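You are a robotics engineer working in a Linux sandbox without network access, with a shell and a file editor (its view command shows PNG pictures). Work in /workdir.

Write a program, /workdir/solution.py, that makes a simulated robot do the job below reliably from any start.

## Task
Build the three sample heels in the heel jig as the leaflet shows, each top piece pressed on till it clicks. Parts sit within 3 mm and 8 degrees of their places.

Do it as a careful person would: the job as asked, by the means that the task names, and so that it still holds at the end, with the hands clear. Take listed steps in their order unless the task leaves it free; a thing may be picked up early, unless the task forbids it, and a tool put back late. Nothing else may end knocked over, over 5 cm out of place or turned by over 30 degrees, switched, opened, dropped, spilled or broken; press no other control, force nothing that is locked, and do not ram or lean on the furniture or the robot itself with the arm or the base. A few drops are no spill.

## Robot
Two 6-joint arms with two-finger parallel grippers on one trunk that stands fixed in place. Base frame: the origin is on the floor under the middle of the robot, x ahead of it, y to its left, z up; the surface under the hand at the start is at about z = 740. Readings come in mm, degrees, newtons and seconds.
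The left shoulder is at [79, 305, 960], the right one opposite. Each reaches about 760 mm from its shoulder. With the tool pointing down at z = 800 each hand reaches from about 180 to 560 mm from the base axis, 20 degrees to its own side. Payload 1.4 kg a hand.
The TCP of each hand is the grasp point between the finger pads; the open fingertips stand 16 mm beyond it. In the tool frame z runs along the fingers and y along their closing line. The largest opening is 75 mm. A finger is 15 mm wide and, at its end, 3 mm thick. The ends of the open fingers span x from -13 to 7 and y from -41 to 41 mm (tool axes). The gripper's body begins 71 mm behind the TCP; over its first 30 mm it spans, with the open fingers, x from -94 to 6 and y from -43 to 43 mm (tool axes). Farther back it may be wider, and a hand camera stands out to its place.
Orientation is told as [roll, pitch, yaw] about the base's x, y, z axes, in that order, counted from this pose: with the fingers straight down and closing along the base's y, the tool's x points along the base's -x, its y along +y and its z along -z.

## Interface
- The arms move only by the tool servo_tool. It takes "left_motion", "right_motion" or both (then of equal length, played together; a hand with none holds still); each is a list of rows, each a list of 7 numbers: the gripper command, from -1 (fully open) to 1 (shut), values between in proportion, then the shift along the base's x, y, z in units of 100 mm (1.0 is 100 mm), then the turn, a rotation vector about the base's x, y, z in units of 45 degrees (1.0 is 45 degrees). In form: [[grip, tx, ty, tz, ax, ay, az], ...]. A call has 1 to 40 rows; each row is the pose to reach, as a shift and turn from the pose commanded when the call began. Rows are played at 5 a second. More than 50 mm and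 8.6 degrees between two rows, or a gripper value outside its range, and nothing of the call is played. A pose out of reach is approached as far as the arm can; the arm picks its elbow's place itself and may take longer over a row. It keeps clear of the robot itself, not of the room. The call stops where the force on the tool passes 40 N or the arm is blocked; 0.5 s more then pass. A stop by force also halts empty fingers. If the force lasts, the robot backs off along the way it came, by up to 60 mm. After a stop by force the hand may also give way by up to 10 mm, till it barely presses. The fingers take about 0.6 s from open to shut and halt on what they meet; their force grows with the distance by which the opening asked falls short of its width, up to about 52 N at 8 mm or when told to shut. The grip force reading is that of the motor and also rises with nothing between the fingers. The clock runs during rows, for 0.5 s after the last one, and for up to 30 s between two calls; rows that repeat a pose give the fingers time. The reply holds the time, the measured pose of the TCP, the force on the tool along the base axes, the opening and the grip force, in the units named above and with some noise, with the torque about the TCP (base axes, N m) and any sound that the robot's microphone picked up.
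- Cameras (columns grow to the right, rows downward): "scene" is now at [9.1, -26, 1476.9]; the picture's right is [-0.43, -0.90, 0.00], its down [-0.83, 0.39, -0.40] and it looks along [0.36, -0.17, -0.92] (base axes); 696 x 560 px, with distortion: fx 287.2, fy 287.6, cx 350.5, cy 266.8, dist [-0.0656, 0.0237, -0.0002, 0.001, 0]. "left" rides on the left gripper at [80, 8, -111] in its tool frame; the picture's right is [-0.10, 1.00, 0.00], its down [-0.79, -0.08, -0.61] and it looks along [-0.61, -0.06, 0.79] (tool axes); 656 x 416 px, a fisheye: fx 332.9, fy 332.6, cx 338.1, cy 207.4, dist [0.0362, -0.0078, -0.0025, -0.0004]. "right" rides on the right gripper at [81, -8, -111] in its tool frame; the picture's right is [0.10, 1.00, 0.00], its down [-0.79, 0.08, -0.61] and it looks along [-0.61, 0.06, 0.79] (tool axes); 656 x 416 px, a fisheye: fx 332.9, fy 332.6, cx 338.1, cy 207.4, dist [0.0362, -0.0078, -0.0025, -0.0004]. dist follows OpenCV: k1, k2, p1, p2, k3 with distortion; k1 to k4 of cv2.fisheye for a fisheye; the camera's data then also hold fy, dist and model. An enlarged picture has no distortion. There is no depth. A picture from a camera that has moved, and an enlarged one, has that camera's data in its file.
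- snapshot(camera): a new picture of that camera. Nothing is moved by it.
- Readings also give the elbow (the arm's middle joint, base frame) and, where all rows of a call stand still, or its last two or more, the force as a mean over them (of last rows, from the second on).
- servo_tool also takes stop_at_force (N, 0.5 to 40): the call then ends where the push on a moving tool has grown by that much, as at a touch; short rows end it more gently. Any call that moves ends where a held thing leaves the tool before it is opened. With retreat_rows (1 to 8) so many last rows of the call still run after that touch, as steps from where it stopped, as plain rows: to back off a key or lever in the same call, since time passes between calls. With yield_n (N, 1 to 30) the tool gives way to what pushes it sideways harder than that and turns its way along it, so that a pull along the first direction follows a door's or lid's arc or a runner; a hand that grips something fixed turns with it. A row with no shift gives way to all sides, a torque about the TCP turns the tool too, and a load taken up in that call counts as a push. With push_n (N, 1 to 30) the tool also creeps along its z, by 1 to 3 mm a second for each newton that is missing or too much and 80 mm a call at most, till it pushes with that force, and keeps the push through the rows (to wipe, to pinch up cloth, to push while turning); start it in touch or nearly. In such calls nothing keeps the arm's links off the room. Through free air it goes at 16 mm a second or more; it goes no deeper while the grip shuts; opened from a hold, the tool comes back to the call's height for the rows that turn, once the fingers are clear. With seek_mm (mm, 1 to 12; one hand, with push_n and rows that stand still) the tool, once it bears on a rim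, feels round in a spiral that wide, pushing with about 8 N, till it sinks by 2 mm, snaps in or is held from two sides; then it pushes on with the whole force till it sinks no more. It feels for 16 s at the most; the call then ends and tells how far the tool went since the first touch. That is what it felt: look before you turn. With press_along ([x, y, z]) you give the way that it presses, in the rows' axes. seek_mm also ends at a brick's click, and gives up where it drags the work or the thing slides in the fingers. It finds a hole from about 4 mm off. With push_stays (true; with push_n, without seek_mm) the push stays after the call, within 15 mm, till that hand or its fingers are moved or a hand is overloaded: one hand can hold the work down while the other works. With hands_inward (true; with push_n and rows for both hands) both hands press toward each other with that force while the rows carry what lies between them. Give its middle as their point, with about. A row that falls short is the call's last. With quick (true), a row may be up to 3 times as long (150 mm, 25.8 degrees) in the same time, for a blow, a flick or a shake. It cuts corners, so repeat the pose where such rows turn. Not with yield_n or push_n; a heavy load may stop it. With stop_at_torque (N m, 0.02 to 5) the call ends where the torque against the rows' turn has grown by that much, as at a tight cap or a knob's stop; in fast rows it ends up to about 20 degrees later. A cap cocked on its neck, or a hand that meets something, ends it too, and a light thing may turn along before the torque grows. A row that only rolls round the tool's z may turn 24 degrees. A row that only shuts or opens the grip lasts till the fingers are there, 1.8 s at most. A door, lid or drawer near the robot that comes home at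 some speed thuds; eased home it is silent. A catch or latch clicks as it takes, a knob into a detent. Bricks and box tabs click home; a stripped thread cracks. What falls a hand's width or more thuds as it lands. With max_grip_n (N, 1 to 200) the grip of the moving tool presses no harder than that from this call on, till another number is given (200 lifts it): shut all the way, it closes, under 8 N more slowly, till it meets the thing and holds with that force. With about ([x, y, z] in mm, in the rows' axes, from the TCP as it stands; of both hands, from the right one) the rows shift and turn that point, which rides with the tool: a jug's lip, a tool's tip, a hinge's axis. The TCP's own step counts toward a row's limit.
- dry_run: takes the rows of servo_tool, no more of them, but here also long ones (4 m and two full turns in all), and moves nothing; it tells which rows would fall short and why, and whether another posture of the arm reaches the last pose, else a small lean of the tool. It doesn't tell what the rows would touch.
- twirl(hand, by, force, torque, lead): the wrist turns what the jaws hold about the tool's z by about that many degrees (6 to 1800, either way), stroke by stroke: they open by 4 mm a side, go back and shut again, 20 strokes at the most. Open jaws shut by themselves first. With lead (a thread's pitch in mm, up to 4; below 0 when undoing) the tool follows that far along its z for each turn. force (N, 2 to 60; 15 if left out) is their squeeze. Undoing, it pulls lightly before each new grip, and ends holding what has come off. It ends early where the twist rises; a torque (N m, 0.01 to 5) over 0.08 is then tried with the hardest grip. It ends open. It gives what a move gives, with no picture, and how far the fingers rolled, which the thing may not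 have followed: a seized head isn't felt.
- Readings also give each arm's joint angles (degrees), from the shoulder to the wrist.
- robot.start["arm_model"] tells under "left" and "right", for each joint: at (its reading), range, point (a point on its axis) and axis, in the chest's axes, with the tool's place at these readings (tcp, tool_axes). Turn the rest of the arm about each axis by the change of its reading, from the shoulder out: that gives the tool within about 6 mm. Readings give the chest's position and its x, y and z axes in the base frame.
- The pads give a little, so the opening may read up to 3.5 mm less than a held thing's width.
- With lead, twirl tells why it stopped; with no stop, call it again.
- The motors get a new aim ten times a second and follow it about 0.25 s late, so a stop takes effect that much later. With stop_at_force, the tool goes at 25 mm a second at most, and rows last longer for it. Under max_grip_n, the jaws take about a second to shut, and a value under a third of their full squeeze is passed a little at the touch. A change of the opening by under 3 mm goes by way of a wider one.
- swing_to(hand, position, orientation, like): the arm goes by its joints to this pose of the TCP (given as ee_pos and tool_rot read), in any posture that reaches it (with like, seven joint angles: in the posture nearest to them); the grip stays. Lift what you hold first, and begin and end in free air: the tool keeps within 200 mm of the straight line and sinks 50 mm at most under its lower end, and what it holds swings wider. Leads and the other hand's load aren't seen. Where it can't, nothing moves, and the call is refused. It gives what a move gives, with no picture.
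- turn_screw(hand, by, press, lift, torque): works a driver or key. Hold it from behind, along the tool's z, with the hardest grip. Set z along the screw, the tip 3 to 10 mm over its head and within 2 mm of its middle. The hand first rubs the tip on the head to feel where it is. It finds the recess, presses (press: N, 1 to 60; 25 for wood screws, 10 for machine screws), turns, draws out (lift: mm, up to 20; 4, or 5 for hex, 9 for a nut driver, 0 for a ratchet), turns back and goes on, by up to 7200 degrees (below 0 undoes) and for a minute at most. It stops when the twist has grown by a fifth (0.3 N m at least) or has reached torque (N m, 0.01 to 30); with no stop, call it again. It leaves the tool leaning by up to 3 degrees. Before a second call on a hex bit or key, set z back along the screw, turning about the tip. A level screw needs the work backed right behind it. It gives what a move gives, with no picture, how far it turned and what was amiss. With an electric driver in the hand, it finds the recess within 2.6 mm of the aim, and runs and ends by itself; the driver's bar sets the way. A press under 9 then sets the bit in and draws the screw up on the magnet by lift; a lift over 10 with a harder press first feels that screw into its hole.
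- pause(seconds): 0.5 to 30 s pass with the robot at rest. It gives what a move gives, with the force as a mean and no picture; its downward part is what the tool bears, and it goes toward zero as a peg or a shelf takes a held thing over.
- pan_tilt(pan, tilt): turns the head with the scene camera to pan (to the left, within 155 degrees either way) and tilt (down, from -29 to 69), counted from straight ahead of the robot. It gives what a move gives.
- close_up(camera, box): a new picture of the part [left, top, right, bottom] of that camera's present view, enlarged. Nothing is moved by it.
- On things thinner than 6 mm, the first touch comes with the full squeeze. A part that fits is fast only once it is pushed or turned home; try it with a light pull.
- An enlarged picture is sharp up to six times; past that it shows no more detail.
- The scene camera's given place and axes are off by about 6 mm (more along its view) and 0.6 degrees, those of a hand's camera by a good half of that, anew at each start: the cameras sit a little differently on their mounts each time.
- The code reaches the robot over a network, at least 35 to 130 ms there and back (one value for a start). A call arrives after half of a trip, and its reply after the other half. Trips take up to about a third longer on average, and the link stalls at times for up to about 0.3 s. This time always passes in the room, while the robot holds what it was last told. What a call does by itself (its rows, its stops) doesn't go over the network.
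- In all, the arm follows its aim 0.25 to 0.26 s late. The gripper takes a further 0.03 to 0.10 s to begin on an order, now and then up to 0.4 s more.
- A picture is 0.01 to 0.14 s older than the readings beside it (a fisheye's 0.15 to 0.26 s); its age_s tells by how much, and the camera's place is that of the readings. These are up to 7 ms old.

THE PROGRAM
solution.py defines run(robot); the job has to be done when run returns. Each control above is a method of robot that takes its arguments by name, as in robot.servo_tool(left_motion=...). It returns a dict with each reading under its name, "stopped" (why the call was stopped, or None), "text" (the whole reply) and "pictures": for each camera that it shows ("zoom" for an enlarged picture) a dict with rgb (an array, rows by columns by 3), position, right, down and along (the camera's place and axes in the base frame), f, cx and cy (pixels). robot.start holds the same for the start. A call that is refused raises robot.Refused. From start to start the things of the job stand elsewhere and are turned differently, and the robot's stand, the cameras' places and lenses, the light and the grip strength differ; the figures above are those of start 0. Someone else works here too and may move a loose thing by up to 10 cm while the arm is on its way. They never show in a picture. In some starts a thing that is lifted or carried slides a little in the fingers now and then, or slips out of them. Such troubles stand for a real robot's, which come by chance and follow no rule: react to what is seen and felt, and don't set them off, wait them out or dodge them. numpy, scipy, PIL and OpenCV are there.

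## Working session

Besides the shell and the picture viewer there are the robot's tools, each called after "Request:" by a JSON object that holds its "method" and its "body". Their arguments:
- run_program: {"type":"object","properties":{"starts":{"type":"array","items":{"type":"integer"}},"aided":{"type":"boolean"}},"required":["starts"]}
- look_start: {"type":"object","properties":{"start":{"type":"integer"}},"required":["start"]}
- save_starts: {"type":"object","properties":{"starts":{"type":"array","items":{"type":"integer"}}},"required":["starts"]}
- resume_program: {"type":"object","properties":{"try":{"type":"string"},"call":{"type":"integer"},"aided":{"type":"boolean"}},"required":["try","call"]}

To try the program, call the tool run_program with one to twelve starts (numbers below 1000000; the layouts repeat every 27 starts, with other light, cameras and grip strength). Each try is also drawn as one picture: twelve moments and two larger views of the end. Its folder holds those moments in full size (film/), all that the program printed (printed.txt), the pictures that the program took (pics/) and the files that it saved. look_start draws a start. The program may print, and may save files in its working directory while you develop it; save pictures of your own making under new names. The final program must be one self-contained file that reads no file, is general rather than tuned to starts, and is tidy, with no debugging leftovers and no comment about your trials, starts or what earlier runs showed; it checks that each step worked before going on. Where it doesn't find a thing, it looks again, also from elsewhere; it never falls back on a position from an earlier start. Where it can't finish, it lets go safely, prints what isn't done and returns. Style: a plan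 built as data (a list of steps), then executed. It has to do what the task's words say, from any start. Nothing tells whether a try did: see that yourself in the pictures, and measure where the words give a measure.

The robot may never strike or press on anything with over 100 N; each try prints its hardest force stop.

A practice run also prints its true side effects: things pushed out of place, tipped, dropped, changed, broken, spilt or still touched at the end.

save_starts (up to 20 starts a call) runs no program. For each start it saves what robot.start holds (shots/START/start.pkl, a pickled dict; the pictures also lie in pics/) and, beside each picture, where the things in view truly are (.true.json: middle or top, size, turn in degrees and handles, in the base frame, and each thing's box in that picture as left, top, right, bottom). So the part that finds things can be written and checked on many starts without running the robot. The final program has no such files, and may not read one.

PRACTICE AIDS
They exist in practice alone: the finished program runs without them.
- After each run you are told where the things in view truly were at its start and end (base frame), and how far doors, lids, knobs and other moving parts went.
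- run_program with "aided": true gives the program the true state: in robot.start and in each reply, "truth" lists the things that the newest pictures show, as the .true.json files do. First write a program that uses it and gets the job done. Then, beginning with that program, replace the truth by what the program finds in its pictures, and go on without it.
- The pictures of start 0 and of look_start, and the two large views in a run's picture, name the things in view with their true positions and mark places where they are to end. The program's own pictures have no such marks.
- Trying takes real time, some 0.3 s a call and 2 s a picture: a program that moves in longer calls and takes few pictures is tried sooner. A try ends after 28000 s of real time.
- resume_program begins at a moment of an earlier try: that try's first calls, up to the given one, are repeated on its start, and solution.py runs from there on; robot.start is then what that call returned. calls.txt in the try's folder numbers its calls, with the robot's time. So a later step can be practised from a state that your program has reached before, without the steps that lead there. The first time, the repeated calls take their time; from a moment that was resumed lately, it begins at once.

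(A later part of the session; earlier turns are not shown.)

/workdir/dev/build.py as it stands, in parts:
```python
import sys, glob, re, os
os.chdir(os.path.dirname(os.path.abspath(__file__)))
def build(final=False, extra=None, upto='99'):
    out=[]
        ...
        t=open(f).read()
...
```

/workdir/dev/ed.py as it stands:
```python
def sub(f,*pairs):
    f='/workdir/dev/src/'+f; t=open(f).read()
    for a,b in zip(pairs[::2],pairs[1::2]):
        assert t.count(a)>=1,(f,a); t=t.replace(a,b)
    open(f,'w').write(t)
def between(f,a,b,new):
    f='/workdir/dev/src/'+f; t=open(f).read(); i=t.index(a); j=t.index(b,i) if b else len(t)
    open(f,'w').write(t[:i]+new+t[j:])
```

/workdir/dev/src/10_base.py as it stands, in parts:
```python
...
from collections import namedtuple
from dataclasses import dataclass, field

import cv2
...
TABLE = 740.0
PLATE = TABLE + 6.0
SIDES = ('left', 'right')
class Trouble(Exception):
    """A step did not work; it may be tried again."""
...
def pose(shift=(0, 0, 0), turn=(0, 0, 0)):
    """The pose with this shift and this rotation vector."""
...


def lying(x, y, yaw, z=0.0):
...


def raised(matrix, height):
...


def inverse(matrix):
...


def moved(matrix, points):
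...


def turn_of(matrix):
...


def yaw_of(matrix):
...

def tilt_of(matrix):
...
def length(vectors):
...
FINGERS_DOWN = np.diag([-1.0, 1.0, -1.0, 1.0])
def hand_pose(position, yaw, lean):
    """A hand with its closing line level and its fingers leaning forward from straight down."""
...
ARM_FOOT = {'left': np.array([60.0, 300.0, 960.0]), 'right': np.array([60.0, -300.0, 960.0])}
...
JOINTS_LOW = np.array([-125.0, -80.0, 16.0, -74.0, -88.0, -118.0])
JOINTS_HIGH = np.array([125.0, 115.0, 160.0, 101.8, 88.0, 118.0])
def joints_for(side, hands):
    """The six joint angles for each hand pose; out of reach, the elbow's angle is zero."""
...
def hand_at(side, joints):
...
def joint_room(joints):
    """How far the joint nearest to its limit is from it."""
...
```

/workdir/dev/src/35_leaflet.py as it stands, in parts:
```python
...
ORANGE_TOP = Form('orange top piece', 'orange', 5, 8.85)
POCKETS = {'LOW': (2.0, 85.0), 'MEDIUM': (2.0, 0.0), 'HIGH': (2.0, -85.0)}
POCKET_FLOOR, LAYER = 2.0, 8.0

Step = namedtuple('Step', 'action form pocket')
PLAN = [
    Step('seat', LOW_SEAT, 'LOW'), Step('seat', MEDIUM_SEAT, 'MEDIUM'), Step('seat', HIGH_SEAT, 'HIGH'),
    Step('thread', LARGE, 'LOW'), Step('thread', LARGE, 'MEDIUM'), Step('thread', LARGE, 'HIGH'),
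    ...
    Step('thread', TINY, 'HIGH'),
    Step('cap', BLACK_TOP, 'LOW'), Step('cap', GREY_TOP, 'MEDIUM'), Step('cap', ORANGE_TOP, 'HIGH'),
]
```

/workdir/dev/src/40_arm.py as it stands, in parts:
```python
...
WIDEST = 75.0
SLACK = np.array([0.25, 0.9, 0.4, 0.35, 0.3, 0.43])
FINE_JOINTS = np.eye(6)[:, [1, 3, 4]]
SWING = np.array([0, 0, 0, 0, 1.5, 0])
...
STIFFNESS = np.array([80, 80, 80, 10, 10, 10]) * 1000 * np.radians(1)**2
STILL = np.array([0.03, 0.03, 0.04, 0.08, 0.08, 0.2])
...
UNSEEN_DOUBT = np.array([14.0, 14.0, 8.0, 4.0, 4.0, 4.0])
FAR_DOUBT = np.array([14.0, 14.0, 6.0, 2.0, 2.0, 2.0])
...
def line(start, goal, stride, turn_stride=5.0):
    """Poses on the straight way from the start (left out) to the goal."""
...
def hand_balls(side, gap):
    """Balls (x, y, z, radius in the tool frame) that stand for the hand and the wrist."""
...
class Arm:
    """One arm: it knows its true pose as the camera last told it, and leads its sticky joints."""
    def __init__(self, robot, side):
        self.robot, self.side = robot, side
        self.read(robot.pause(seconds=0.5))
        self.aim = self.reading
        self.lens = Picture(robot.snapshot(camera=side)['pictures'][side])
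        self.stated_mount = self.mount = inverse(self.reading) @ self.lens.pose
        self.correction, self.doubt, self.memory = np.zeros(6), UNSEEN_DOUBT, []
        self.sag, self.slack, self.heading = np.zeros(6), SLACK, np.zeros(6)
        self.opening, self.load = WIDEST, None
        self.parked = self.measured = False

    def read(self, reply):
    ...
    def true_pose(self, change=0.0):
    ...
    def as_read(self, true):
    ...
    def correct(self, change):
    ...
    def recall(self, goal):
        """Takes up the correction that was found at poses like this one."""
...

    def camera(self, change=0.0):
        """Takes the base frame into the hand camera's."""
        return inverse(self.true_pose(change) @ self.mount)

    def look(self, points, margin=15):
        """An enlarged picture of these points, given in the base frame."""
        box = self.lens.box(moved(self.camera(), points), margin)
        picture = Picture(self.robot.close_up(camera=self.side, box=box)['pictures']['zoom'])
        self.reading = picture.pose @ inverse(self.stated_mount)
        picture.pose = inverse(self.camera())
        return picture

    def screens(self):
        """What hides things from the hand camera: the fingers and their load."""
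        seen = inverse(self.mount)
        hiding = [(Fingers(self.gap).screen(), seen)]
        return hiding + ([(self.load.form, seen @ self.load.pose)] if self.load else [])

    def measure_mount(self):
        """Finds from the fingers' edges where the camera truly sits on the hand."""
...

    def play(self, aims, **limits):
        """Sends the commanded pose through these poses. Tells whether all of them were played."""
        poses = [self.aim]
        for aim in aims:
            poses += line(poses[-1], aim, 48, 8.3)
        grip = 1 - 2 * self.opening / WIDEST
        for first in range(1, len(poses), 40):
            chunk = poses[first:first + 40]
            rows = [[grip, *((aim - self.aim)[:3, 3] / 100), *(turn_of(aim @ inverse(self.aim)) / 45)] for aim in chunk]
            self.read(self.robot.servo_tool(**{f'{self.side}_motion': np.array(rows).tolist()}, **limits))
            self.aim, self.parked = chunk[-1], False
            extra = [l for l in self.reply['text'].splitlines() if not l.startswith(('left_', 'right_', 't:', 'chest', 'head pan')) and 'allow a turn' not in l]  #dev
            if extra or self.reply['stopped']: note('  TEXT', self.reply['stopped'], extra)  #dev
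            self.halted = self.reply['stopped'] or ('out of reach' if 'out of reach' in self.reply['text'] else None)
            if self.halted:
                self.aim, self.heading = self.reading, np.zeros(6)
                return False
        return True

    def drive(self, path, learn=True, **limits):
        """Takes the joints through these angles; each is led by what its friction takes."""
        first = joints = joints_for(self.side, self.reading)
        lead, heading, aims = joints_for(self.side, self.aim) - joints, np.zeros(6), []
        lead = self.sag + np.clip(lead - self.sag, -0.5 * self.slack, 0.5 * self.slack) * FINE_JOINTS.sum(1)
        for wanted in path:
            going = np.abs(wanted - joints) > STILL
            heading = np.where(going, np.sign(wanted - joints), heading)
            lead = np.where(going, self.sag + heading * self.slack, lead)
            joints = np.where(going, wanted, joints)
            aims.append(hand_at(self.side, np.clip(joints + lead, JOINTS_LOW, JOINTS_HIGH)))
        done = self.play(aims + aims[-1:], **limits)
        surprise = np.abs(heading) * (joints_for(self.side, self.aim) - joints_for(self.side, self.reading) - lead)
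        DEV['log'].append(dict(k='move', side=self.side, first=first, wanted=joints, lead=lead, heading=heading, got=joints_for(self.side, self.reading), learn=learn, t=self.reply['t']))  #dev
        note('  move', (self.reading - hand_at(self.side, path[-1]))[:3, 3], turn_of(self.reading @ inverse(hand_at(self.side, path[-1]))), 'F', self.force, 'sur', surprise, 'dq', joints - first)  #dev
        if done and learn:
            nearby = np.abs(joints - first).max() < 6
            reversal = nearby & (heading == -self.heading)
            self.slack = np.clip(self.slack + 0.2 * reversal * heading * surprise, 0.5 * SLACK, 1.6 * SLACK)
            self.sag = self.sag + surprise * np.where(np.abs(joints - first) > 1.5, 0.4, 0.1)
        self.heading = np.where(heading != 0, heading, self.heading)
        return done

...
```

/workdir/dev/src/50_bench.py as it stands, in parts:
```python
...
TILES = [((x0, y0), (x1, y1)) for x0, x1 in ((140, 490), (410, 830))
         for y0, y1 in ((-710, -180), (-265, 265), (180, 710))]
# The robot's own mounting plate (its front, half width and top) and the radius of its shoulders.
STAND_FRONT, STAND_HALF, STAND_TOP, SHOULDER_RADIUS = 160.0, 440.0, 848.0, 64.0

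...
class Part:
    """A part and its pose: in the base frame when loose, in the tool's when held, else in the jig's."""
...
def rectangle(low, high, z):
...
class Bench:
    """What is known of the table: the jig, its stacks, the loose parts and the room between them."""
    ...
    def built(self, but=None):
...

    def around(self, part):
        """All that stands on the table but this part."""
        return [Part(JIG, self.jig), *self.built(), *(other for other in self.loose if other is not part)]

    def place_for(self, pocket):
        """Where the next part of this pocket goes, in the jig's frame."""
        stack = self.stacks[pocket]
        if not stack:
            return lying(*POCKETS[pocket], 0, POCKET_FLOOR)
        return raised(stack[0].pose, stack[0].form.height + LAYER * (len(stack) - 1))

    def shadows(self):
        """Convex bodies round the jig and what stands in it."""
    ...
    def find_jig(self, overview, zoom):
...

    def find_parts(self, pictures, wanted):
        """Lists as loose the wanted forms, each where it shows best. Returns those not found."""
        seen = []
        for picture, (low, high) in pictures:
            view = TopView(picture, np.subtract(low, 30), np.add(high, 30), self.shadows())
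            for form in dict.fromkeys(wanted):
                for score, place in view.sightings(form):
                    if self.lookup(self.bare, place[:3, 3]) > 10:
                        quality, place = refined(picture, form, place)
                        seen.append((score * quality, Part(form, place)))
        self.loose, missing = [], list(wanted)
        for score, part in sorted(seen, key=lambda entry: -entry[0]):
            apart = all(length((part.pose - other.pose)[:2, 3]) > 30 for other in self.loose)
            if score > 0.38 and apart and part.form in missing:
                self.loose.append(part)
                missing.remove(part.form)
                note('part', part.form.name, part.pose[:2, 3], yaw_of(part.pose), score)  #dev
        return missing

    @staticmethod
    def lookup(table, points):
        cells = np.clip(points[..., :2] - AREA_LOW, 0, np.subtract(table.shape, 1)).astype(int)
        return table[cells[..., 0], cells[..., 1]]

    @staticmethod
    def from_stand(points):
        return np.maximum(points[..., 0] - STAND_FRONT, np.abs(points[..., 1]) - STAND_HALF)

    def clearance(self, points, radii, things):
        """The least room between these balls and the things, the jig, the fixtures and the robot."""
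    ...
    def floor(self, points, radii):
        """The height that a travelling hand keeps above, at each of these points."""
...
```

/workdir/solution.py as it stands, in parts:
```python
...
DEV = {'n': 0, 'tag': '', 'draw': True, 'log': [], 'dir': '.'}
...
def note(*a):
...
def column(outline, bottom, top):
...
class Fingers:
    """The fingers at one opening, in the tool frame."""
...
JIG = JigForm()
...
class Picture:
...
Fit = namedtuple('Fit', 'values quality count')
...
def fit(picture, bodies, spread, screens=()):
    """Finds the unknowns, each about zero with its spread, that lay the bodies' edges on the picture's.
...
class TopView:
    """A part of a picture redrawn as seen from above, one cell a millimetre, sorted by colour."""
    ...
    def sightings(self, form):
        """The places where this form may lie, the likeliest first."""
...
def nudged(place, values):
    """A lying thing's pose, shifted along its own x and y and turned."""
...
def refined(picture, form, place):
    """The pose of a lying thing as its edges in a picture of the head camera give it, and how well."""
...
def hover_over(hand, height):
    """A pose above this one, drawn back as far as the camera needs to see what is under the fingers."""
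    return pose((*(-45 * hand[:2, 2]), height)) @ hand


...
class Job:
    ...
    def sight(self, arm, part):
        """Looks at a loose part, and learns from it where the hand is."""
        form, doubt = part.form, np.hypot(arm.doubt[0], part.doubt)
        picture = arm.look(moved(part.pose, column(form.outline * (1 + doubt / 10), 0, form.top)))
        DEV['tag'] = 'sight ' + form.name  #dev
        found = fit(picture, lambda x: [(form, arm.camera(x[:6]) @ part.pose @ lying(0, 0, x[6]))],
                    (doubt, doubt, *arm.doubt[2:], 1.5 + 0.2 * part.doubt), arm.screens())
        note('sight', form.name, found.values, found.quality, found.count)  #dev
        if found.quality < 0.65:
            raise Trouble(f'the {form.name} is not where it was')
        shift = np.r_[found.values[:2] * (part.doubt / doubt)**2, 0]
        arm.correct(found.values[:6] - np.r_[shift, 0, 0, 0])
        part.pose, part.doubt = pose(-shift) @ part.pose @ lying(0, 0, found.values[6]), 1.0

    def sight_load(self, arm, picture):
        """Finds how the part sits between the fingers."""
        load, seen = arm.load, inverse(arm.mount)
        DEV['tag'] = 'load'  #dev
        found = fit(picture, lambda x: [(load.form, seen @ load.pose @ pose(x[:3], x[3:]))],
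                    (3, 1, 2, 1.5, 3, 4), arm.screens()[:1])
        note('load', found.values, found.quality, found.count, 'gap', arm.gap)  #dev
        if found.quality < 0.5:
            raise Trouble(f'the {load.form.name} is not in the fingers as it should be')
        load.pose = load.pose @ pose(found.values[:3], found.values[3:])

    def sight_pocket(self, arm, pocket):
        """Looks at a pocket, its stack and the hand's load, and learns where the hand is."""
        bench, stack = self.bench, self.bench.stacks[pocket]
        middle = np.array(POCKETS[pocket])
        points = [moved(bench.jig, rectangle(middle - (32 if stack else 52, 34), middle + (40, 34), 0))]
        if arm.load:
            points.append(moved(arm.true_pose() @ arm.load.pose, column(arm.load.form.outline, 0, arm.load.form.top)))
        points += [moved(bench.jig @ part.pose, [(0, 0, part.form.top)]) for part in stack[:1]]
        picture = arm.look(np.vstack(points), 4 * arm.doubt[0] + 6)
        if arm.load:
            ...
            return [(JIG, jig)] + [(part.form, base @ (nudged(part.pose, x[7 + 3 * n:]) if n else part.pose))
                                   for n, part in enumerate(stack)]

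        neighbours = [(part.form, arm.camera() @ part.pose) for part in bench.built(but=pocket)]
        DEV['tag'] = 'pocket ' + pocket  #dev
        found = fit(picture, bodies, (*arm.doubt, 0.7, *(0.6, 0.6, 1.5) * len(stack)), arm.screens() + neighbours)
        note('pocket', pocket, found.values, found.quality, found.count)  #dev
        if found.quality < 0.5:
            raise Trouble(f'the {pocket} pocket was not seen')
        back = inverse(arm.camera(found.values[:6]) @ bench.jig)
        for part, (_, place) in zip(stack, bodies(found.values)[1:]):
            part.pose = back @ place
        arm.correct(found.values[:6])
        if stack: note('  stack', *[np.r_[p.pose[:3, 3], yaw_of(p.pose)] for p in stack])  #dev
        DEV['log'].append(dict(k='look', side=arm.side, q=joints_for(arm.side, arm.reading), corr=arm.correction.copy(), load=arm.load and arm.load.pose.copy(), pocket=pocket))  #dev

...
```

```bash
cd /workdir/dev; cat > src/60_routes.py <<'E'
# --------------------------------------------------------------------------------------- routes

Grasp = namedtuple('Grasp', 'pose width opening cost')
Route = namedtuple('Route', 'cost side grasp spot')
LEANS = (-25, -12, 0, 10, 18, 25, 30, 35, 40, 45, 49)
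# The hand's yaw against the part's, with what a grasp that is askew or lengthwise costs.
TURNS = {quarter + skew: abs(skew) * 0.5 + (quarter % 180 != 0)
         for quarter in (0, 90, 180, 270) for skew in (0, -12, 12, -24, 24)}
SPOTS = np.array([(x, y, TABLE) for x in range(280, 600, 30) for y in range(-555, 560, 30)])
SPOT_YAWS = np.arange(-180, 180, 15)
PAD = np.array([-1.0, 0.0, 13.0])
# Two hand poses are much the same if their entries differ by less than this.
ALIKE = np.array([[0.1, 0.1, 0.1, 50], [0.1, 0.1, 0.1, 50], [0.1, 0.1, 0.1, 130], [1, 1, 1, 1]])
REGRASP_COST, DETOUR_COST, FAILURE_COST, RISKY, BLOCKED = 25.0, 90.0, 45.0, 110.0, 1e4


@cache
def grasp_for(form, turn, lean):
    """The hand's pose in the part's frame.

    A seat is held high enough to clear its pocket's rim. A hand that leans far holds the near half.
    """
    frame = lying(form.hub - 4, 0, turn) @ pose((-0.6 * max(lean - 40, 0), 0, 0))
    rim = moved(inverse(frame), np.vstack([form.rim.points, form.outline]))
    between = rim[np.abs(rim[:, 0]) < 8, 1]
    hand = hand_pose((0, 0, 0), 0, lean)
    lowest = moved(hand, Fingers(0).rings[0, 0])[:, 2].min()
    hand[:3, 3] = -moved(hand, PAD)[0], (between.max() + between.min()) / 2, (6.8 if form.pins else 1.3) - lowest
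    width = np.ptp(between)
    cost = TURNS[turn] + 0.15 * abs(lean - 10) + 0.6 * max(lean - 33, -lean, 0) + max(width - 60, 0)
    return Grasp(frame @ hand, width, min(width + 16, WIDEST), cost)


def cheapest(routes):
    return min(filter(None, routes), key=lambda route: route.cost, default=None)


class Router:
    """Chooses the arm and the grasp for a part, and a spot to put it down on if it needs a new grasp."""

    def __init__(self, bench):
        self.bench, self.failures = bench, {side: [] for side in SIDES}

    def strain(self, side, hands):
        """What it costs the arm to reach each of these poses, and to hover over it."""
        room = np.minimum(*(joint_room(joints_for(side, raised(hands, lift))) for lift in (0, 45)))
        failures = sum((np.abs(hands - failed) < ALIKE).all((-1, -2)) for failed in self.failures[side])
        return np.where(room > 4, 0.025 * np.maximum(32 - room, 0)**2 + 4 * np.maximum(11 - room, 0), BLOCKED) \
            + FAILURE_COST * failures

    def crowding(self, side, hands, opening, things):
        """What it costs to stand with the open hand so near to other things."""
        balls = hand_balls(side, opening)
        points = np.swapaxes(hands[..., :3, :3] @ balls[:, :3].T, -1, -2) + hands[..., None, :3, 3]
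        room = self.bench.clearance(points, balls[:, 3], things)
        return np.where(room > 1, 0.3 * np.maximum(12 - room, 0)**2, BLOCKED)

    def holds(self, form, place, turns, things):
        """The arms and grasps that can hold the form at this place, as routes."""
        routes = []
        for side, turn, lean in product(SIDES, turns, LEANS):
            grasp = grasp_for(form, turn, lean)
            cost = grasp.cost + self.strain(side, place @ grasp.pose)
            if cost < BLOCKED:
                cost += self.crowding(side, place @ grasp.pose, grasp.opening, things)
                routes += [Route(cost, side, grasp, None)] if cost < BLOCKED else []
        return sorted(routes, key=lambda route: route.cost)

    def finishes(self, form, pocket, *gone):
        """The arms and grasps that can set the form into its pocket, once these loose parts are gone."""
        things = [part for part in self.bench.loose if part not in gone] + self.bench.built(but=pocket)
        return self.holds(form, self.bench.jig @ self.bench.place_for(pocket), (0,), things)

    def free_places(self, things):
        room = self.bench.clearance(SPOTS[:, None], np.zeros(1), things)
        room = np.minimum(room, self.bench.lookup(self.bench.bare, SPOTS))
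        spots = SPOTS[room >= min(85, np.sort(room)[-30])]
        return np.array([lying(x, y, yaw, z) for x, y, z in spots for yaw in SPOT_YAWS])

    def detour(self, starts, finishes, things):
        """The cheapest of these starts, with a spot from which one of the finishes can take the part."""
        if not starts:
            return None
        places = self.free_places(things)
        midway = DETOUR_COST + 0.1 * length(places[:, :2, 3] - (360, 0))
        legs = [np.array([route.cost + self.strain(route.side, places @ route.grasp.pose) for route in routes])
                .reshape(-1, len(places)) for routes in (starts, finishes)]

        def totals():
            return legs[0].min(0) + np.vstack([legs[1], midway]).min(0)

        chosen = np.argsort(totals())[:400]
        for costs, route in zip([*legs[0], *legs[1]], starts + finishes):
            open_to = chosen[costs[chosen] < BLOCKED]
            costs[open_to] += self.crowding(route.side, places[open_to] @ route.grasp.pose, route.grasp.opening, things)
        best = chosen[totals()[chosen].argmin()]
        route = starts[legs[0][:, best].argmin()]._replace(cost=totals()[best] + REGRASP_COST, spot=places[best])
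        return route if route.cost < BLOCKED else None

    def route(self, part, pocket, direct=True, without=None):
        """The next move for this part on its way to the pocket, or None."""
        things = self.bench.around(part, without)
        starts = self.holds(part.form, part.pose, TURNS, things)
        finishes = self.finishes(part.form, pocket, part, without)
        if direct and not finishes:
            return None
        best = cheapest(start._replace(cost=start.cost + finish.cost - start.grasp.cost)
                        for start, finish in product(starts, finishes)
                        if direct and start.side == finish.side and start.grasp is finish.grasp)
        if best and best.cost < REGRASP_COST + 10:
            return best
        return cheapest([best, self.detour(starts[:12], finishes, things + ([] if direct else self.bench.finished()))])

    def next_move(self, parts, pocket, direct=True):
        """The best move for one of these parts, else for a part that is in its way: the part and its route."""
        moves = [(part, self.route(part, pocket, direct)) for part in parts]
        moves = [move for move in moves if move[1]]
        if min((route.cost for _, route in moves), default=BLOCKED) > RISKY:
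            ends = np.array([self.bench.jig @ self.bench.place_for(pocket)] + [part.pose for part in parts])[:, :2, 3]
            near = [other for other in self.bench.loose if length(ends - other.pose[:2, 3]).min() < 180]
            for part, other in product(parts, near):
                freed = other is not part and self.route(part, pocket, direct, without=other)
                aside = freed and freed.cost < RISKY and self.route(other, pocket_of(other.form), direct=False)
                if aside:
                    moves.append((other, aside._replace(cost=aside.cost + freed.cost)))
        return min(moves, key=lambda move: move[1].cost, default=(None, None))

    def shut_in(self):
        """The loose parts that will be much harder to take once the heels stand in the jig."""
        def least_cost(part, things):
            return min([route.cost for route in self.holds(part.form, part.pose, TURNS, things)], default=BLOCKED)

        jig = [Part(JIG, self.bench.jig)]
        return [part for part in self.bench.loose
                if least_cost(part, jig + self.bench.finished()) > least_cost(part, jig) + 22]
E
cat > src/70_job.py <<'E'
# ------------------------------------------------------------------------------------------ job

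PARKED = {'left': hand_pose((150, 520, 935), 60, 0), 'right': hand_pose((150, -520, 935), -60, 0)}
# Where each hand's camera goes to search the table: x and y of the left hand, mirrored for the right.
LOOKOUTS = [(430, 60), (560, 200), (330, 120), (330, 400), (520, 460)]
TROUBLES_A_STEP, MOVES_A_STEP, TRIES_AT_ENTRY = 6, 14, 10


def hover_over(hand, height):
    """A pose above this one, drawn back as far as the camera needs to see what is under the fingers."""
    return pose((*(-45 * hand[:2, 2]), height)) @ hand


def bounds(form, place, growth=1.0):
    return moved(place, column(growth * form.outline, 0, form.top))


class Job:
    def __init__(self, robot):
        self.robot = robot
        self.arms = {side: Arm(robot, side) for side in SIDES}
        self.bench = Bench()
        self.router = Router(self.bench)

    # Finding things

    def park(self, arm):
        if not arm.parked:
            arm.opening = arm.opening if arm.load else WIDEST
            arm.travel(PARKED[arm.side], self.bench.floor)
            arm.parked = True

    def take_arm(self, side):
        for arm in self.arms.values():
            if arm.side != side:
                self.park(arm)
        return self.arms[side]

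    def survey(self):
        """Finds the jig and the loose parts with the head camera; the hand cameras search for what it misses."""
        for arm in self.arms.values():
            self.park(arm)
        self.robot.pan_tilt(pan=0, tilt=58)
        self.robot.pause(seconds=0.5)
        overview = Picture(self.robot.snapshot(camera='scene')['pictures']['scene'])

        def zoom(points):
            box = overview.box(moved(inverse(overview.pose), points), 0)
            return Picture(self.robot.close_up(camera='scene', box=box)['pictures']['zoom'])

        if self.bench.jig is None:
            self.bench.find_jig(overview, zoom)
        self.bench.loose = [part for part in self.bench.loose if part.pose[2, 3] > PLATE]
        self.bench.find_parts([(zoom(rectangle(*tile, TABLE)), tile) for tile in TILES], 1.0)
        for side, (x, y) in product(SIDES, LOOKOUTS):
            if self.bench.missing():
                y *= np.sign(ARM_FOOT[side][1])
                arm = self.take_arm(side)
                arm.travel(hand_pose((x, y, 900), np.degrees(np.arctan2(y - ARM_FOOT[side][1], x)), 0), self.bench.floor)
                self.bench.find_parts([(arm.look(), ((x - 150, y - 190), (x + 210, y + 190)))], 10.0)

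    def sight(self, arm, part):
        """Looks at a loose part, and learns from it where the hand is."""
        form, doubt = part.form, np.hypot(arm.doubt[0], part.doubt)
        picture = arm.look(bounds(form, part.pose, 1 + doubt / 10))
        DEV['tag'] = 'sight ' + form.name  #dev
        found = fit(picture, lambda x: [(form, arm.camera(x[:6]) @ part.pose @ lying(0, 0, x[6]))],
                    (doubt, doubt, *arm.doubt[2:], 1.5 + 0.4 * part.doubt), arm.screens())
        note('sight', form.name, found.values, found.quality, found.count)  #dev
        if found.quality < 0.65:
            raise Trouble(f'the {form.name} is not where it was')
        share = 1.0 if length(found.values[:2]) > 3 * doubt else (part.doubt / doubt)**2
        shift = np.r_[share * found.values[:2], 0]
        arm.correct(found.values[:6] - np.r_[shift, 0, 0, 0])
        part.pose, part.doubt = pose(-shift) @ part.pose @ lying(0, 0, found.values[6]), 1.0

    def sight_load(self, arm, picture):
        """Finds how the part sits between the fingers."""
        load, seen, best = arm.load, inverse(arm.mount), Fit(None, 0.0, 0)
        DEV['tag'] = 'load'  #dev
        for pitch, yaw in ((0, 0), (0, 15), (0, -15), (15, 0), (-15, 0)):
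            if best.quality < 0.72 and arm.holds():
                guess = load.pose @ pose(turn=(0, pitch, yaw))
                found = fit(picture, lambda x: [(load.form, seen @ guess @ pose(x[:3], x[3:]))],
                            (3, 3, 2, 2, 4, 5), arm.screens()[:1])
                note('load', pitch, yaw, found.values, found.quality, found.count, 'gap', arm.gap)  #dev
                if found.quality > best.quality:
                    best = found._replace(values=guess @ pose(found.values[:3], found.values[3:]))
        if best.quality < 0.5:
            raise Trouble(f'the {load.form.name} is not in the fingers as it should be')
        load.pose = best.values

    def sight_pocket(self, arm, pocket):
        """Looks at a pocket, its stack and the hand's load, and learns where the hand is."""
        bench, stack = self.bench, self.bench.stacks[pocket]
        middle = np.array(POCKETS[pocket])
        points = [moved(bench.jig, rectangle(middle - (32 if stack else 52, 34), middle + (40, 34), 0))]
        points += [bounds(part.form, bench.jig @ part.pose, 0.5) for part in stack[:1]]
        points += [bounds(arm.load.form, arm.load_pose())] if arm.load else []
        picture = arm.look(np.vstack(points), 4 * arm.doubt[0] + 6)
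        if arm.load:
            self.sight_load(arm, picture)

        def bodies(x):
            jig = arm.camera(x[:6]) @ bench.jig
            base = jig @ stack[0].pose @ lying(*x[7:10], x[6]) @ inverse(stack[0].pose) if stack else None
            return [(JIG, jig)] + [(part.form, base @ (nudged(part.pose, x[7 + 3 * n:]) if n else part.pose))
                                   for n, part in enumerate(stack)]

        neighbours = [(part.form, arm.camera() @ part.pose) for part in bench.built(but=pocket)]
        DEV['tag'] = 'pocket ' + pocket  #dev
        found = fit(picture, bodies, (*arm.doubt, 0.3, *(0.6, 0.6, 1.5) * len(stack)), arm.screens() + neighbours)
        note('pocket', pocket, found.values[:10], found.quality, found.count)  #dev
        if found.quality < 0.5:
            raise Trouble(f'the {pocket} pocket was not seen')
        back = inverse(arm.camera(found.values[:6]) @ bench.jig)
        for part, (_, place) in zip(stack, bodies(found.values)[1:]):
            part.pose = back @ place
        arm.correct(found.values[:6])
        if stack: note('  stack', *[np.r_[p.pose[:3, 3], yaw_of(p.pose)] for p in stack])  #dev
        return picture

    def misfit(self, arm, pocket):
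        """Looks how the load stands to its place in the pocket: its pose, seen from there."""
        self.sight_pocket(arm, pocket)
        return inverse(self.bench.jig @ self.bench.place_for(pocket)) @ arm.load_pose()

    # Handling parts

    def pick(self, arm, part, grasp):
        form = part.form
        arm.opening = grasp.opening
        arm.travel(hover_over(part.pose @ grasp.pose, max(55, form.top + 30)), self.bench.floor)
        if not arm.measured:
            arm.measure_mount()
        self.sight(arm, part)
        heights = (form.top + 22, form.height + 8)
        for _ in range(4):
            arm.move(*(raised(part.pose @ grasp.pose, height) for height in heights))
            self.sight(arm, part)
            miss = (inverse(part.pose @ grasp.pose) @ raised(arm.true_pose(), -heights[-1]))[:3, 3]
            if abs(miss[1]) < min(3.5, (grasp.opening - grasp.width) / 4) and length(miss) < 6:
                break
            heights = heights[-1:]
        target = moved(part.pose @ grasp.pose, PAD)
        for _ in range(3):
            arm.lower(PAD, target)
            miss = moved(arm.true_pose(), PAD) - target
            if miss[2] < 1.2:
                break
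        if miss[2] > 3.5:
            raise Trouble(f'the fingers did not get down to the {form.name}')
        held = inverse(arm.true_pose()) @ part.pose
        held[1, 3] = inverse(grasp.pose)[1, 3]
        arm.grip(0)
        if arm.holds():
            self.bench.loose.remove(part)
            arm.load = Part(form, held)
        if not grasp.width - 12 < arm.gap < grasp.width + 4:
            raise Trouble(f'the fingers did not close on the {form.name}')

    def release(self, arm, rise):
        """Lets go, and draws the open fingers up."""
        arm.grip(arm.gap + 14)
        arm.load = None
        arm.move(raised(arm.true_pose(), rise))

    def put_down(self, arm, spot):
        """Lowers the load onto a spot of the table until the hand feels it there, and lets go."""
        load = arm.load
        arm.travel(hover_over(spot @ inverse(load.pose), 35), self.bench.floor)
        with suppress(Trouble):
            self.sight_load(arm, arm.look(bounds(load.form, arm.load_pose()), 25))
        arm.move(raised(spot @ inverse(load.pose), 12))
        for depth in (5, 10, 15, 20):
            arm.lower(load.pose[:3, 3], spot[:3, 3] - (0, 0, depth), touching=True)
            place = arm.load_pose()
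            if place[2, 3] > TABLE - depth + 3:
                break
        note(' PUT', place[:3, 3], depth)  #dev
        self.bench.loose.append(Part(load.form, lying(*place[:2, 3], yaw_of(place), TABLE), arm.doubt[0]))
        self.release(arm, load.form.top + 15)

    def line_up(self, arm, pocket, height):
        """Brings the load level over its place in the pocket, at this height."""
        def goal(rise):
            return raised(self.bench.jig @ self.bench.place_for(pocket), rise) @ inverse(arm.load.pose)

        arm.travel(hover_over(goal(height), 16), self.bench.floor)
        self.sight_pocket(arm, pocket)
        tips = moved(inverse(arm.load.pose), Fingers(arm.gap).rings[:, 0].reshape(-1, 3))
        note(' TIPS', tips[:, 2].min(), tips.mean(0))  #dev
        if tips[:, 2].min() < (4.5 if arm.load.form.pins else -0.5):
            raise Trouble(f'the {arm.load.form.name} is held too low')
        for _ in range(4):
            arm.move(goal(height))
            off = self.misfit(arm, pocket)
            note(' OFF', off[:3, 3] - (0, 0, height), turn_of(off))  #dev
            if length(off[:2, 3]) < 5 and length(turn_of(off)) < 1.5:
                return

    def enter(self, arm, pocket, entry):
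        """Lowers the load, again and again with a better aim, till it sinks below the pins' tips or the rim."""
        bias = np.zeros(2)
        for attempt in range(TRIES_AT_ENTRY):
            point, place = arm.load.pose[:3, 3], (self.bench.jig @ self.bench.place_for(pocket))[:3, 3]
            arm.lower(point, place + (*bias, entry - 7), run_up=18, touching=True)
            bias -= (0.8 if attempt < 2 else 0.5) * (arm.load_pose()[:3, 3] - place)[:2]
            off = self.misfit(arm, pocket)
            note(' IN', attempt, off[:3, 3] - (0, 0, entry), turn_of(off), 'entry', entry)  #dev
            if off[2, 3] > entry - 3 and length(off[:2, 3]) < 1.0:
                arm.press(5)
                off = self.misfit(arm, pocket)
                note(' IN+', attempt, off[:3, 3] - (0, 0, entry), turn_of(off), 'entry', entry)  #dev
            if off[2, 3] < entry - 3 and length(off[:2, 3]) < 2.5:
                return off[2, 3]
            if length(turn_of(off)) > 4:
                self.line_up(arm, pocket, entry + 12)
        raise Trouble(f'the {arm.load.form.name} did not go in')

    def slide_home(self, arm, pocket, height):
        for push in (3, 8, 14):
            if height > 2:
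                arm.lower(arm.load.pose[:3, 3], arm.load_pose()[:3, 3] - (0, 0, height + push), touching=True)
                off = self.misfit(arm, pocket)
                height = off[2, 3]
                note(' HOME', off[:3, 3], turn_of(off))  #dev

    def press_on(self, arm, pocket):
        for force in (5, 10, 15, 20, 25, 30):
            arm.press(force)
            off = self.misfit(arm, pocket)
            note(' PRESSED', off[:3, 3], turn_of(off))  #dev
        arm.press(0)

    def check(self, arm, pocket):
        """Looks whether the part that was let go last lies in its place; if not, it counts as loose."""
        stack = self.bench.stacks[pocket]
        part = stack[-1]
        picture = self.sight_pocket(arm, pocket)
        place = self.bench.jig @ part.pose
        DEV['tag'] = 'check'  #dev
        found = fit(picture, lambda x: [(part.form, arm.camera() @ place @ pose(x[:3], x[3:]))], (2, 2, 3, 3, 3, 2),
                    arm.screens() + [(other.form, arm.camera() @ self.bench.jig @ other.pose) for other in stack[:-1]])
        note(' CHECK', found.values, found.quality, found.count)  #dev
        if found.quality > 0.6 and (length(found.values[:3]) > 3 or length(found.values[3:]) > 5):
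            self.bench.loose.append(Part(stack.pop().form, place @ pose(found.values[:3], found.values[3:])))
            raise Trouble(f'the {part.form.name} does not lie in its place')

    def insert(self, arm, step):
        pocket, stack = step.pocket, self.bench.stacks[step.pocket]
        entry = stack[0].form.pins + (stack[0].pose - self.bench.place_for(pocket))[2, 3] if stack else RIM
        self.line_up(arm, pocket, entry + 12)
        height = self.enter(arm, pocket, entry)
        if step.action == 'cap':
            self.press_on(arm, pocket)
        else:
            self.slide_home(arm, pocket, height)
        stack.append(Part(step.form, self.bench.place_for(pocket)))
        self.release(arm, max(entry, step.form.top) + 12)
        self.check(arm, pocket)

    # Steps

    def next_move(self, step):
        """The part to move next for this step, with its route; nothing if the step is done."""
        if step.action == 'fetch':
            moves = (self.router.next_move([part], pocket_of(part.form), direct=False) for part in self.router.shut_in())
            return next((move for move in moves if move[1]), None)
        if any(part.form is step.form for part in self.bench.stacks[step.pocket]):
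            return None
        parts = [part for part in self.bench.loose if part.form is step.form]
        part, route = self.router.next_move(parts, step.pocket)
        if not route:
            raise Trouble(f'the {step.form.name} is out of reach' if parts else f'the {step.form.name} was not found')
        return part, route

    def let_go(self, arm):
        """Frees the hand: what it holds is put down on a free spot."""
        if arm.load and arm.holds():
            form, things = arm.load.form, self.bench.around()
            start = Route(0.0, arm.side, Grasp(inverse(arm.load.pose), arm.gap, arm.gap + 14, 0.0), None)
            route = self.router.detour([start], self.router.finishes(form, pocket_of(form)), things)
            if not route:
                raise Trouble(f'there is no free spot for the {form.name}')
            self.put_down(arm, route.spot)
        arm.load = None

    def recover(self):
        for arm in self.arms.values():
            if not arm.parked:
                self.router.failures[arm.side].append(arm.goal)
            self.let_go(arm)
            arm.forget()
        self.survey()

    def carry_out(self, step):
        """Moves parts till the step is done, and starts afresh after a trouble. Tells whether it was done."""
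        troubles, unsure = 0, self.bench.jig is None
        self.router.failures = {side: [] for side in SIDES}
        for _ in range(MOVES_A_STEP):
            try:
                if unsure:
                    self.recover()
                move, unsure = self.next_move(step), False
                if not move:
                    return True
                part, route = move
                note('== STEP', step.action, step.pocket, part.form.name, route.side, yaw_of(route.grasp.pose @ FINGERS_DOWN), tilt_of(route.grasp.pose @ FINGERS_DOWN), part.pose[:2, 3], route.spot is not None and route.spot[:2, 3], route.cost, 't', self.arms[route.side].reply['t'])  #dev
                arm = self.take_arm(route.side)
                self.pick(arm, part, route.grasp)
                if route.spot is None:
                    self.insert(arm, step)
                else:
                    self.put_down(arm, route.spot)
            except (Trouble, self.robot.Refused) as trouble:
                print(f'Trouble: {trouble}.')
                note('!! TROUBLE', str(trouble))  #dev
                troubles, unsure = troubles + 1, True
                if troubles == TROUBLES_A_STEP:
                    break
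        return False

    def stand_clear(self):
        for arm in self.arms.values():
            for _ in range(3):
                with suppress(Trouble, self.robot.Refused):
                    self.let_go(arm)
                    self.park(arm)


def run(robot):
    job = Job(robot)
    left = list(PLAN)
    while left and (job.carry_out(left[0]) or left[0].action == 'fetch'):
        del left[0]
    job.stand_clear()
    for step in left:
        print(f'Not done: the {step.form.name} of the {step.pocket} heel.')
    if not left:
        print('The three heels are built.')
E
cat > /tmp/e.py <<'E'
from ed import *
sub('10_base.py','from dataclasses import dataclass, field\n','from contextlib import suppress\nfrom dataclasses import dataclass\nfrom functools import cache\nfrom itertools import product\n')
sub('35_leaflet.py','POCKET_FLOOR, LAYER = 2.0, 8.0','POCKET_FLOOR, RIM, LAYER = 2.0, 4.8, 8.0','PLAN = [\n','BUILDING = [\n',"""Step('cap', ORANGE_TOP, 'HIGH'),
]""","""Step('cap', ORANGE_TOP, 'HIGH'),
]
# First of all, parts that the heels would shut in are fetched out from behind the jig.
PLAN = [Step('fetch', None, None)] + BUILDING


def pocket_of(form):
    return next(step.pocket for step in BUILDING if step.form is form)""")
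between('50_bench.py','    def around(','    def place_for','''    def around(self, *gone):
        """All that stands on the table but these parts."""
        return [Part(JIG, self.jig), *self.built(), *(part for part in self.loose if part not in gone)]

    def finished(self):
        """The parts as they will stand in the end."""
        future = Bench()
        future.jig = self.jig
        for _, form, pocket in BUILDING:
            future.stacks[pocket].append(Part(form, future.place_for(pocket)))
        return future.built()

    def missing(self):
        """The forms whose whereabouts are not known."""
        forms = [step.form for step in BUILDING]
        for part in self.built() + self.loose:
            forms.remove(part.form)
        return forms

''')
between('50_bench.py','    def find_parts(','    @staticmethod','''    def find_parts(self, pictures, doubt):
        """Adds to the loose parts the missing ones, each where it shows best."""
        seen = []
        for picture, (low, high) in pictures:
            view = TopView(picture, np.subtract(low, 30), np.add(high, 30), self.shadows())
            for form in dict.fromkeys(self.missing()):
                for score, place in view.sightings(form):
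                    if self.lookup(self.bare, place[:3, 3]) > 10:
                        quality, place = refined(picture, form, place)
                        seen.append((score * quality, Part(form, place, doubt)))
        for score, part in sorted(seen, key=lambda entry: -entry[0]):
            apart = all(length((part.pose - other.pose)[:2, 3]) > 28 + 2 * doubt for other in self.loose)
            if score > 0.38 and apart and part.form in self.missing():
                self.loose.append(part)
                note('part', part.form.name, part.pose[:2, 3], yaw_of(part.pose), score)  #dev

''')
sub('50_bench.py','= 160.0, 440.0','= 164.0, 440.0')
between('40_arm.py','    def look(','    def screens','''    def load_pose(self):
        return self.true_pose() @ self.load.pose

    def holds(self):
        return self.opening == 0 and self.gap > 15

    def look(self, points=None, margin=15):
        """A picture of the whole view, or an enlarged one of these points of the base frame."""
        if points is None:
            picture = Picture(self.robot.snapshot(camera=self.side)['pictures'][self.side])
        else:
            box = self.lens.box(moved(self.camera(), points), margin)
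            picture = Picture(self.robot.close_up(camera=self.side, box=box)['pictures']['zoom'])
        self.reading = picture.pose @ inverse(self.stated_mount)
        picture.pose = inverse(self.camera())
        return picture

''')
sub('40_arm.py','    def camera(self','''    def forget(self):
        self.memory, self.doubt = [], FAR_DOUBT if self.measured else UNSEEN_DOUBT
        self.correction = self.correction * (0, 0, 1, 1, 1, 1)

    def camera(self''','self.aim = self.reading\n        self.lens','self.aim = self.goal = self.reading\n        self.lens')
between('40_arm.py','    def play(',None,'''    def play(self, aims):
        """Sends the commanded pose through these poses."""
        poses = [self.aim]
        for aim in aims:
            poses += line(poses[-1], aim, 48, 8.3)
        grip = 1 - 2 * self.opening / WIDEST
        for first in range(1, len(poses), 40):
            chunk = poses[first:first + 40]
            rows = [[grip, *((aim - self.aim)[:3, 3] / 100), *(turn_of(aim @ inverse(self.aim)) / 45)] for aim in chunk]
            self.read(self.robot.servo_tool(**{f'{self.side}_motion': np.array(rows).tolist()}))
            self.aim, self.parked = chunk[-1], False
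            extra = [l for l in self.reply['text'].splitlines() if not l.startswith(('left_', 'right_', 't:', 'chest', 'head pan')) and 'allow a turn' not in l]  #dev
            if extra or self.reply['stopped']: note('  TEXT', self.reply['stopped'], extra)  #dev
            if self.reply['stopped'] or 'out of reach' in self.reply['text']:
                self.aim, self.heading = self.reading, np.zeros(6)
                raise Trouble(f'the {self.side} arm was stopped ({self.reply["stopped"] or "out of reach"})')

    def drive(self, path, touching=False):
        """Takes the joints through these angles; each is led by what its friction takes."""
        first = joints = joints_for(self.side, self.reading)
        lead, heading, aims = self.sag, np.zeros(6), []
        for wanted in path:
            going = np.abs(wanted - joints) > STILL
            heading = np.where(going, np.sign(wanted - joints), heading)
            lead = self.sag + heading * self.slack
            joints = np.where(going, wanted, joints)
            aims.append(hand_at(self.side, np.clip(joints + lead, JOINTS_LOW, JOINTS_HIGH)))
        self.play(aims + aims[-1:])
        surprise = np.abs(heading) * (joints - joints_for(self.side, self.reading))
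        note('  move', (self.reading - hand_at(self.side, path[-1]))[:3, 3], turn_of(self.reading @ inverse(hand_at(self.side, path[-1]))), 'F', self.force, 'sur', surprise, 'dq', joints - first, 'sag', self.sag)  #dev
        if not touching:
            self.sag = self.sag + np.clip(surprise, -1, 1) * np.where(np.abs(joints - first) > 1.5, 0.4, 0.1)
        self.heading = np.where(heading != 0, heading, self.heading)

    def follow(self, path):
        self.drive([joints_for(self.side, self.as_read(true)) for true in path])

    def move(self, *goals):
        self.goal = goals[-1]
        self.follow([hand for start, goal in zip((self.true_pose(), *goals), goals) for hand in line(start, goal, 12)])

    def travel(self, goal, floor):
        """Goes to a far pose, keeping the hand above floor(points); if stopped, once more by way of home."""
        self.goal = goal
        self.recall(goal)
        try:
            self.follow(self.way(goal, floor))
        except Trouble:
            if self.reply['stopped']:
                raise
            for stop in (hand_pose(ARM_FOOT[self.side] + (300, 0, -30), 0, 0), goal):
                self.follow(self.way(stop, floor))

    def way(self, goal, floor):
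        """Straight up, then across by the joints, then straight down."""
        balls = hand_balls(self.side, WIDEST)
        if self.load:
            balls = np.vstack([balls, np.pad(moved(self.load.pose, self.load.form.outline), ((0, 0), (0, 1)))])

        def shortfall(hand):
            points = moved(hand, balls[:, :3])
            return max(0.0, (floor(points, balls[:, 3]) + balls[:, 3] - points[:, 2]).max())

        start = self.true_pose()
        ends = np.array([joints_for(self.side, raised(hand, shortfall(hand))) for hand in (start, goal)])
        count = int(max(np.abs(ends[1] - ends[0]).max() / 5, length((goal - start)[:3, 3]) / 30)) + 2
        path = [hand_at(self.side, joints) for joints in np.linspace(*ends, count)]
        for hand in path:
            hand[0, 3] = min(hand[0, 3], max(start[0, 3], goal[0, 3], 520))
        steps = np.arange(count)
        lifts = (np.array([shortfall(hand) for hand in path]) - 12 * np.abs(steps[:, None] - steps)).max(1)
        path = [raised(hand, lift) for hand, lift in zip(path, lifts)]
        return line(start, path[0], 15) + path + line(path[-1], goal, 15)

    def rates(self, joints, point):
        """How far this point of the hand moves for a degree of each joint."""
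        places = [moved(hand_at(self.side, joints + step), point) for step in 0.01 * np.eye(6)]
        return 100 * (np.array(places) - moved(hand_at(self.side, joints), point)).T

    def lower(self, point, target, run_up=0.0, touching=False):
        """Brings a point of the hand straight down to the target, turning three joints only.

        The joints stick and slip in short moves, so with a run-up each of the three starts afresh
        from the same side, and the others stand still.
        """
        joints, start = joints_for(self.side, self.reading), moved(self.true_pose(), point)
        offset = moved(self.reading, point) - start
        top = max(start[2], target[2] + run_up)
        stops = [(*start[:2], top)] + [(*target[:2], top)] * 3 if run_up else []
        heights = np.linspace(top, target[2], 2 + int((top - target[2]) / 3.5))[1:]
        path = []
        for stop in stops + [(*target[:2], height) for height in heights]:
            for _ in range(3):
                miss = stop + offset - moved(hand_at(self.side, joints), point)
                joints = joints + FINE_JOINTS @ np.linalg.solve(self.rates(joints, point) @ FINE_JOINTS, miss)
            path.append(joints - SWING * (run_up > 0 and len(path) in (1, 2)))
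        self.drive(path, touching)

    def press(self, force):
        """Leads the soft joints so far that the load bears straight down with this force."""
        joints = joints_for(self.side, self.reading)
        lead = -force * self.rates(joints, self.load.pose[:3, 3])[2] / STIFFNESS
        lead = lead + self.sag + np.clip(3 * lead, -self.slack, self.slack)
        before = self.reading  #dev
        self.play([hand_at(self.side, aim) for aim in np.linspace(joints_for(self.side, self.aim), joints + lead, 4)[[1, 2, 3, 3]]])
        note('  press', force, lead, (self.reading @ self.load.pose - before @ self.load.pose)[:3, 3], turn_of(self.reading @ inverse(before)), 'dq', joints_for(self.side, self.reading) - joints, 'F', self.force)  #dev

    def grip(self, opening):
        self.opening = min(opening, WIDEST)
        self.play([self.aim] * 3)
        note('  grip', opening, self.gap, self.reply[self.side + '_grip_force'])  #dev
''')
sub('40_arm.py','self.sag, self.slack, self.heading = np.zeros(6), SLACK, np.zeros(6)','self.sag = np.zeros(6)',
'                self.aim, self.heading = self.reading, np.zeros(6)','                self.aim = self.reading',
'        self.heading = np.where(heading != 0, heading, self.heading)\n','','self.slack','SLACK')
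E
PYTHONPATH=. python3 /tmp/e.py; cat > x_caps.py <<'E'
def run(robot):
    job=Job(robot); b=job.bench
    for st in BUILDING[:12]: b.stacks[st.pocket].append(Part(st.form,b.place_for(st.pocket)))
    for st in BUILDING[12:]: job.carry_out(st)
    job.stand_clear()
E
python3 build.py x_caps.py; python3 -m pyflakes ../solution.py 2>&1 | head
```

```text
1472 lines
python3.13: No module named pyflakes
```

Request:
{"method": "resume_program", "body": {"try": "014_start3", "call": 371}}

```text
start 3: the program ran to its end; ended at 1775 s after 627 calls; force stops 2, the hardest at 41 N; side effects: sh medium top on the floor; picture: runs/018_start3/film.png
truly, at the start (base frame, mm): low heel seat middle [290.0, -108.0, 758.0], turned 61.0 degrees; large lift middle [374.0, 334.0, 744.0], turned 122.0 degrees; middling lift middle [539.0, 103.0, 744.0], turned -34.0 degrees; medium heel seat middle [384.0, -483.0, 762.0], turned -67.0 degrees; large lift middle [595.0, -174.0, 744.0], turned -156.0 degrees; middling lift middle [374.0, 108.0, 744.0], turned 89.0 degrees; small lift middle [321.0, -9.0, 744.0], turned -99.0 degrees; high heel seat middle [366.0, -337.0, 766.0], turned -31.0 degrees; large lift middle [263.0, 169.0, 744.0], turned -77.0 degrees; middling lift middle [341.0, -231.0, 744.0], turned 64.0 degrees; small lift middle [574.0, -292.0, 744.0], turned -3.0 degrees; tiny lift middle [485.0, 229.0, 744.0], turned -14.0 degrees; top piece middle [263.0, -467.0, 744.0], turned -150.0 degrees; top piece middle [285.0, -310.0, 744.0], turned 169.0 degrees; top piece middle [603.0, -7.0, 744.0], turned -162.0 degrees
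truly, at the end (base frame, mm): low heel seat middle [433.0, -534.0, 758.0], turned -77.0 degrees; large lift middle [432.0, -533.0, 759.0], turned -74.0 degrees; middling lift middle [431.0, -533.0, 767.0], turned -75.0 degrees; medium heel seat middle [472.0, -80.0, 774.0], turned -91.0 degrees; large lift middle [216.0, -505.0, 759.0], turned 163.0 degrees; middling lift middle [469.0, -81.0, 779.0], turned -91.0 degrees; small lift middle [468.0, -82.0, 787.0], turned -91.0 degrees; high heel seat middle [216.0, -506.0, 766.0], turned 163.0 degrees; large lift middle [471.0, -80.0, 771.0], turned -91.0 degrees; middling lift middle [216.0, -505.0, 767.0], turned 163.0 degrees; small lift middle [216.0, -504.0, 775.0], turned 163.0 degrees; tiny lift middle [217.0, -503.0, 783.0], turned 162.0 degrees; top piece middle [430.0, -534.0, 776.0], turned -75.0 degrees; top piece middle [159.0, -502.0, 4.0], turned -152.0 degrees; top piece middle [217.0, -503.0, 793.0], turned 163.0 degrees
Trouble: the right arm was stopped (stopped in row 4 (right hand): the arm was blocked; the commanded pose is now the measured one).
Trouble: the right arm was stopped (stopped in row 11 (right hand): the force on the tool passed its limit at 41 N (the readings are from after the stop); the commanded pose is now the measured one).
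Trouble: the black top piece is not where it was.
Trouble: the black top piece is not where it was.
Trouble: the black top piece is not where it was.
Trouble: the black top piece is not where it was.
Trouble: the grey top piece did not go in.
Trouble: the grey top piece did not go in.
Trouble: the grey top piece did not go in.
Trouble: the grey top piece did not go in.
Trouble: the grey top piece did not go in.
Trouble: the grey top piece did not go in.
Trouble: the orange top piece does not lie in its place.
Trouble: the orange top piece is held too low.
Trouble: the right arm was stopped (stopped in row 2 (right hand): the force on the tool passed its limit at 40 N (the readings are from after the stop); the commanded pose is now the measured one).
Trouble: the orange top piece is not where it was.
Trouble: the orange top piece is not where it was.
Trouble: the orange top piece is not where it was.
```

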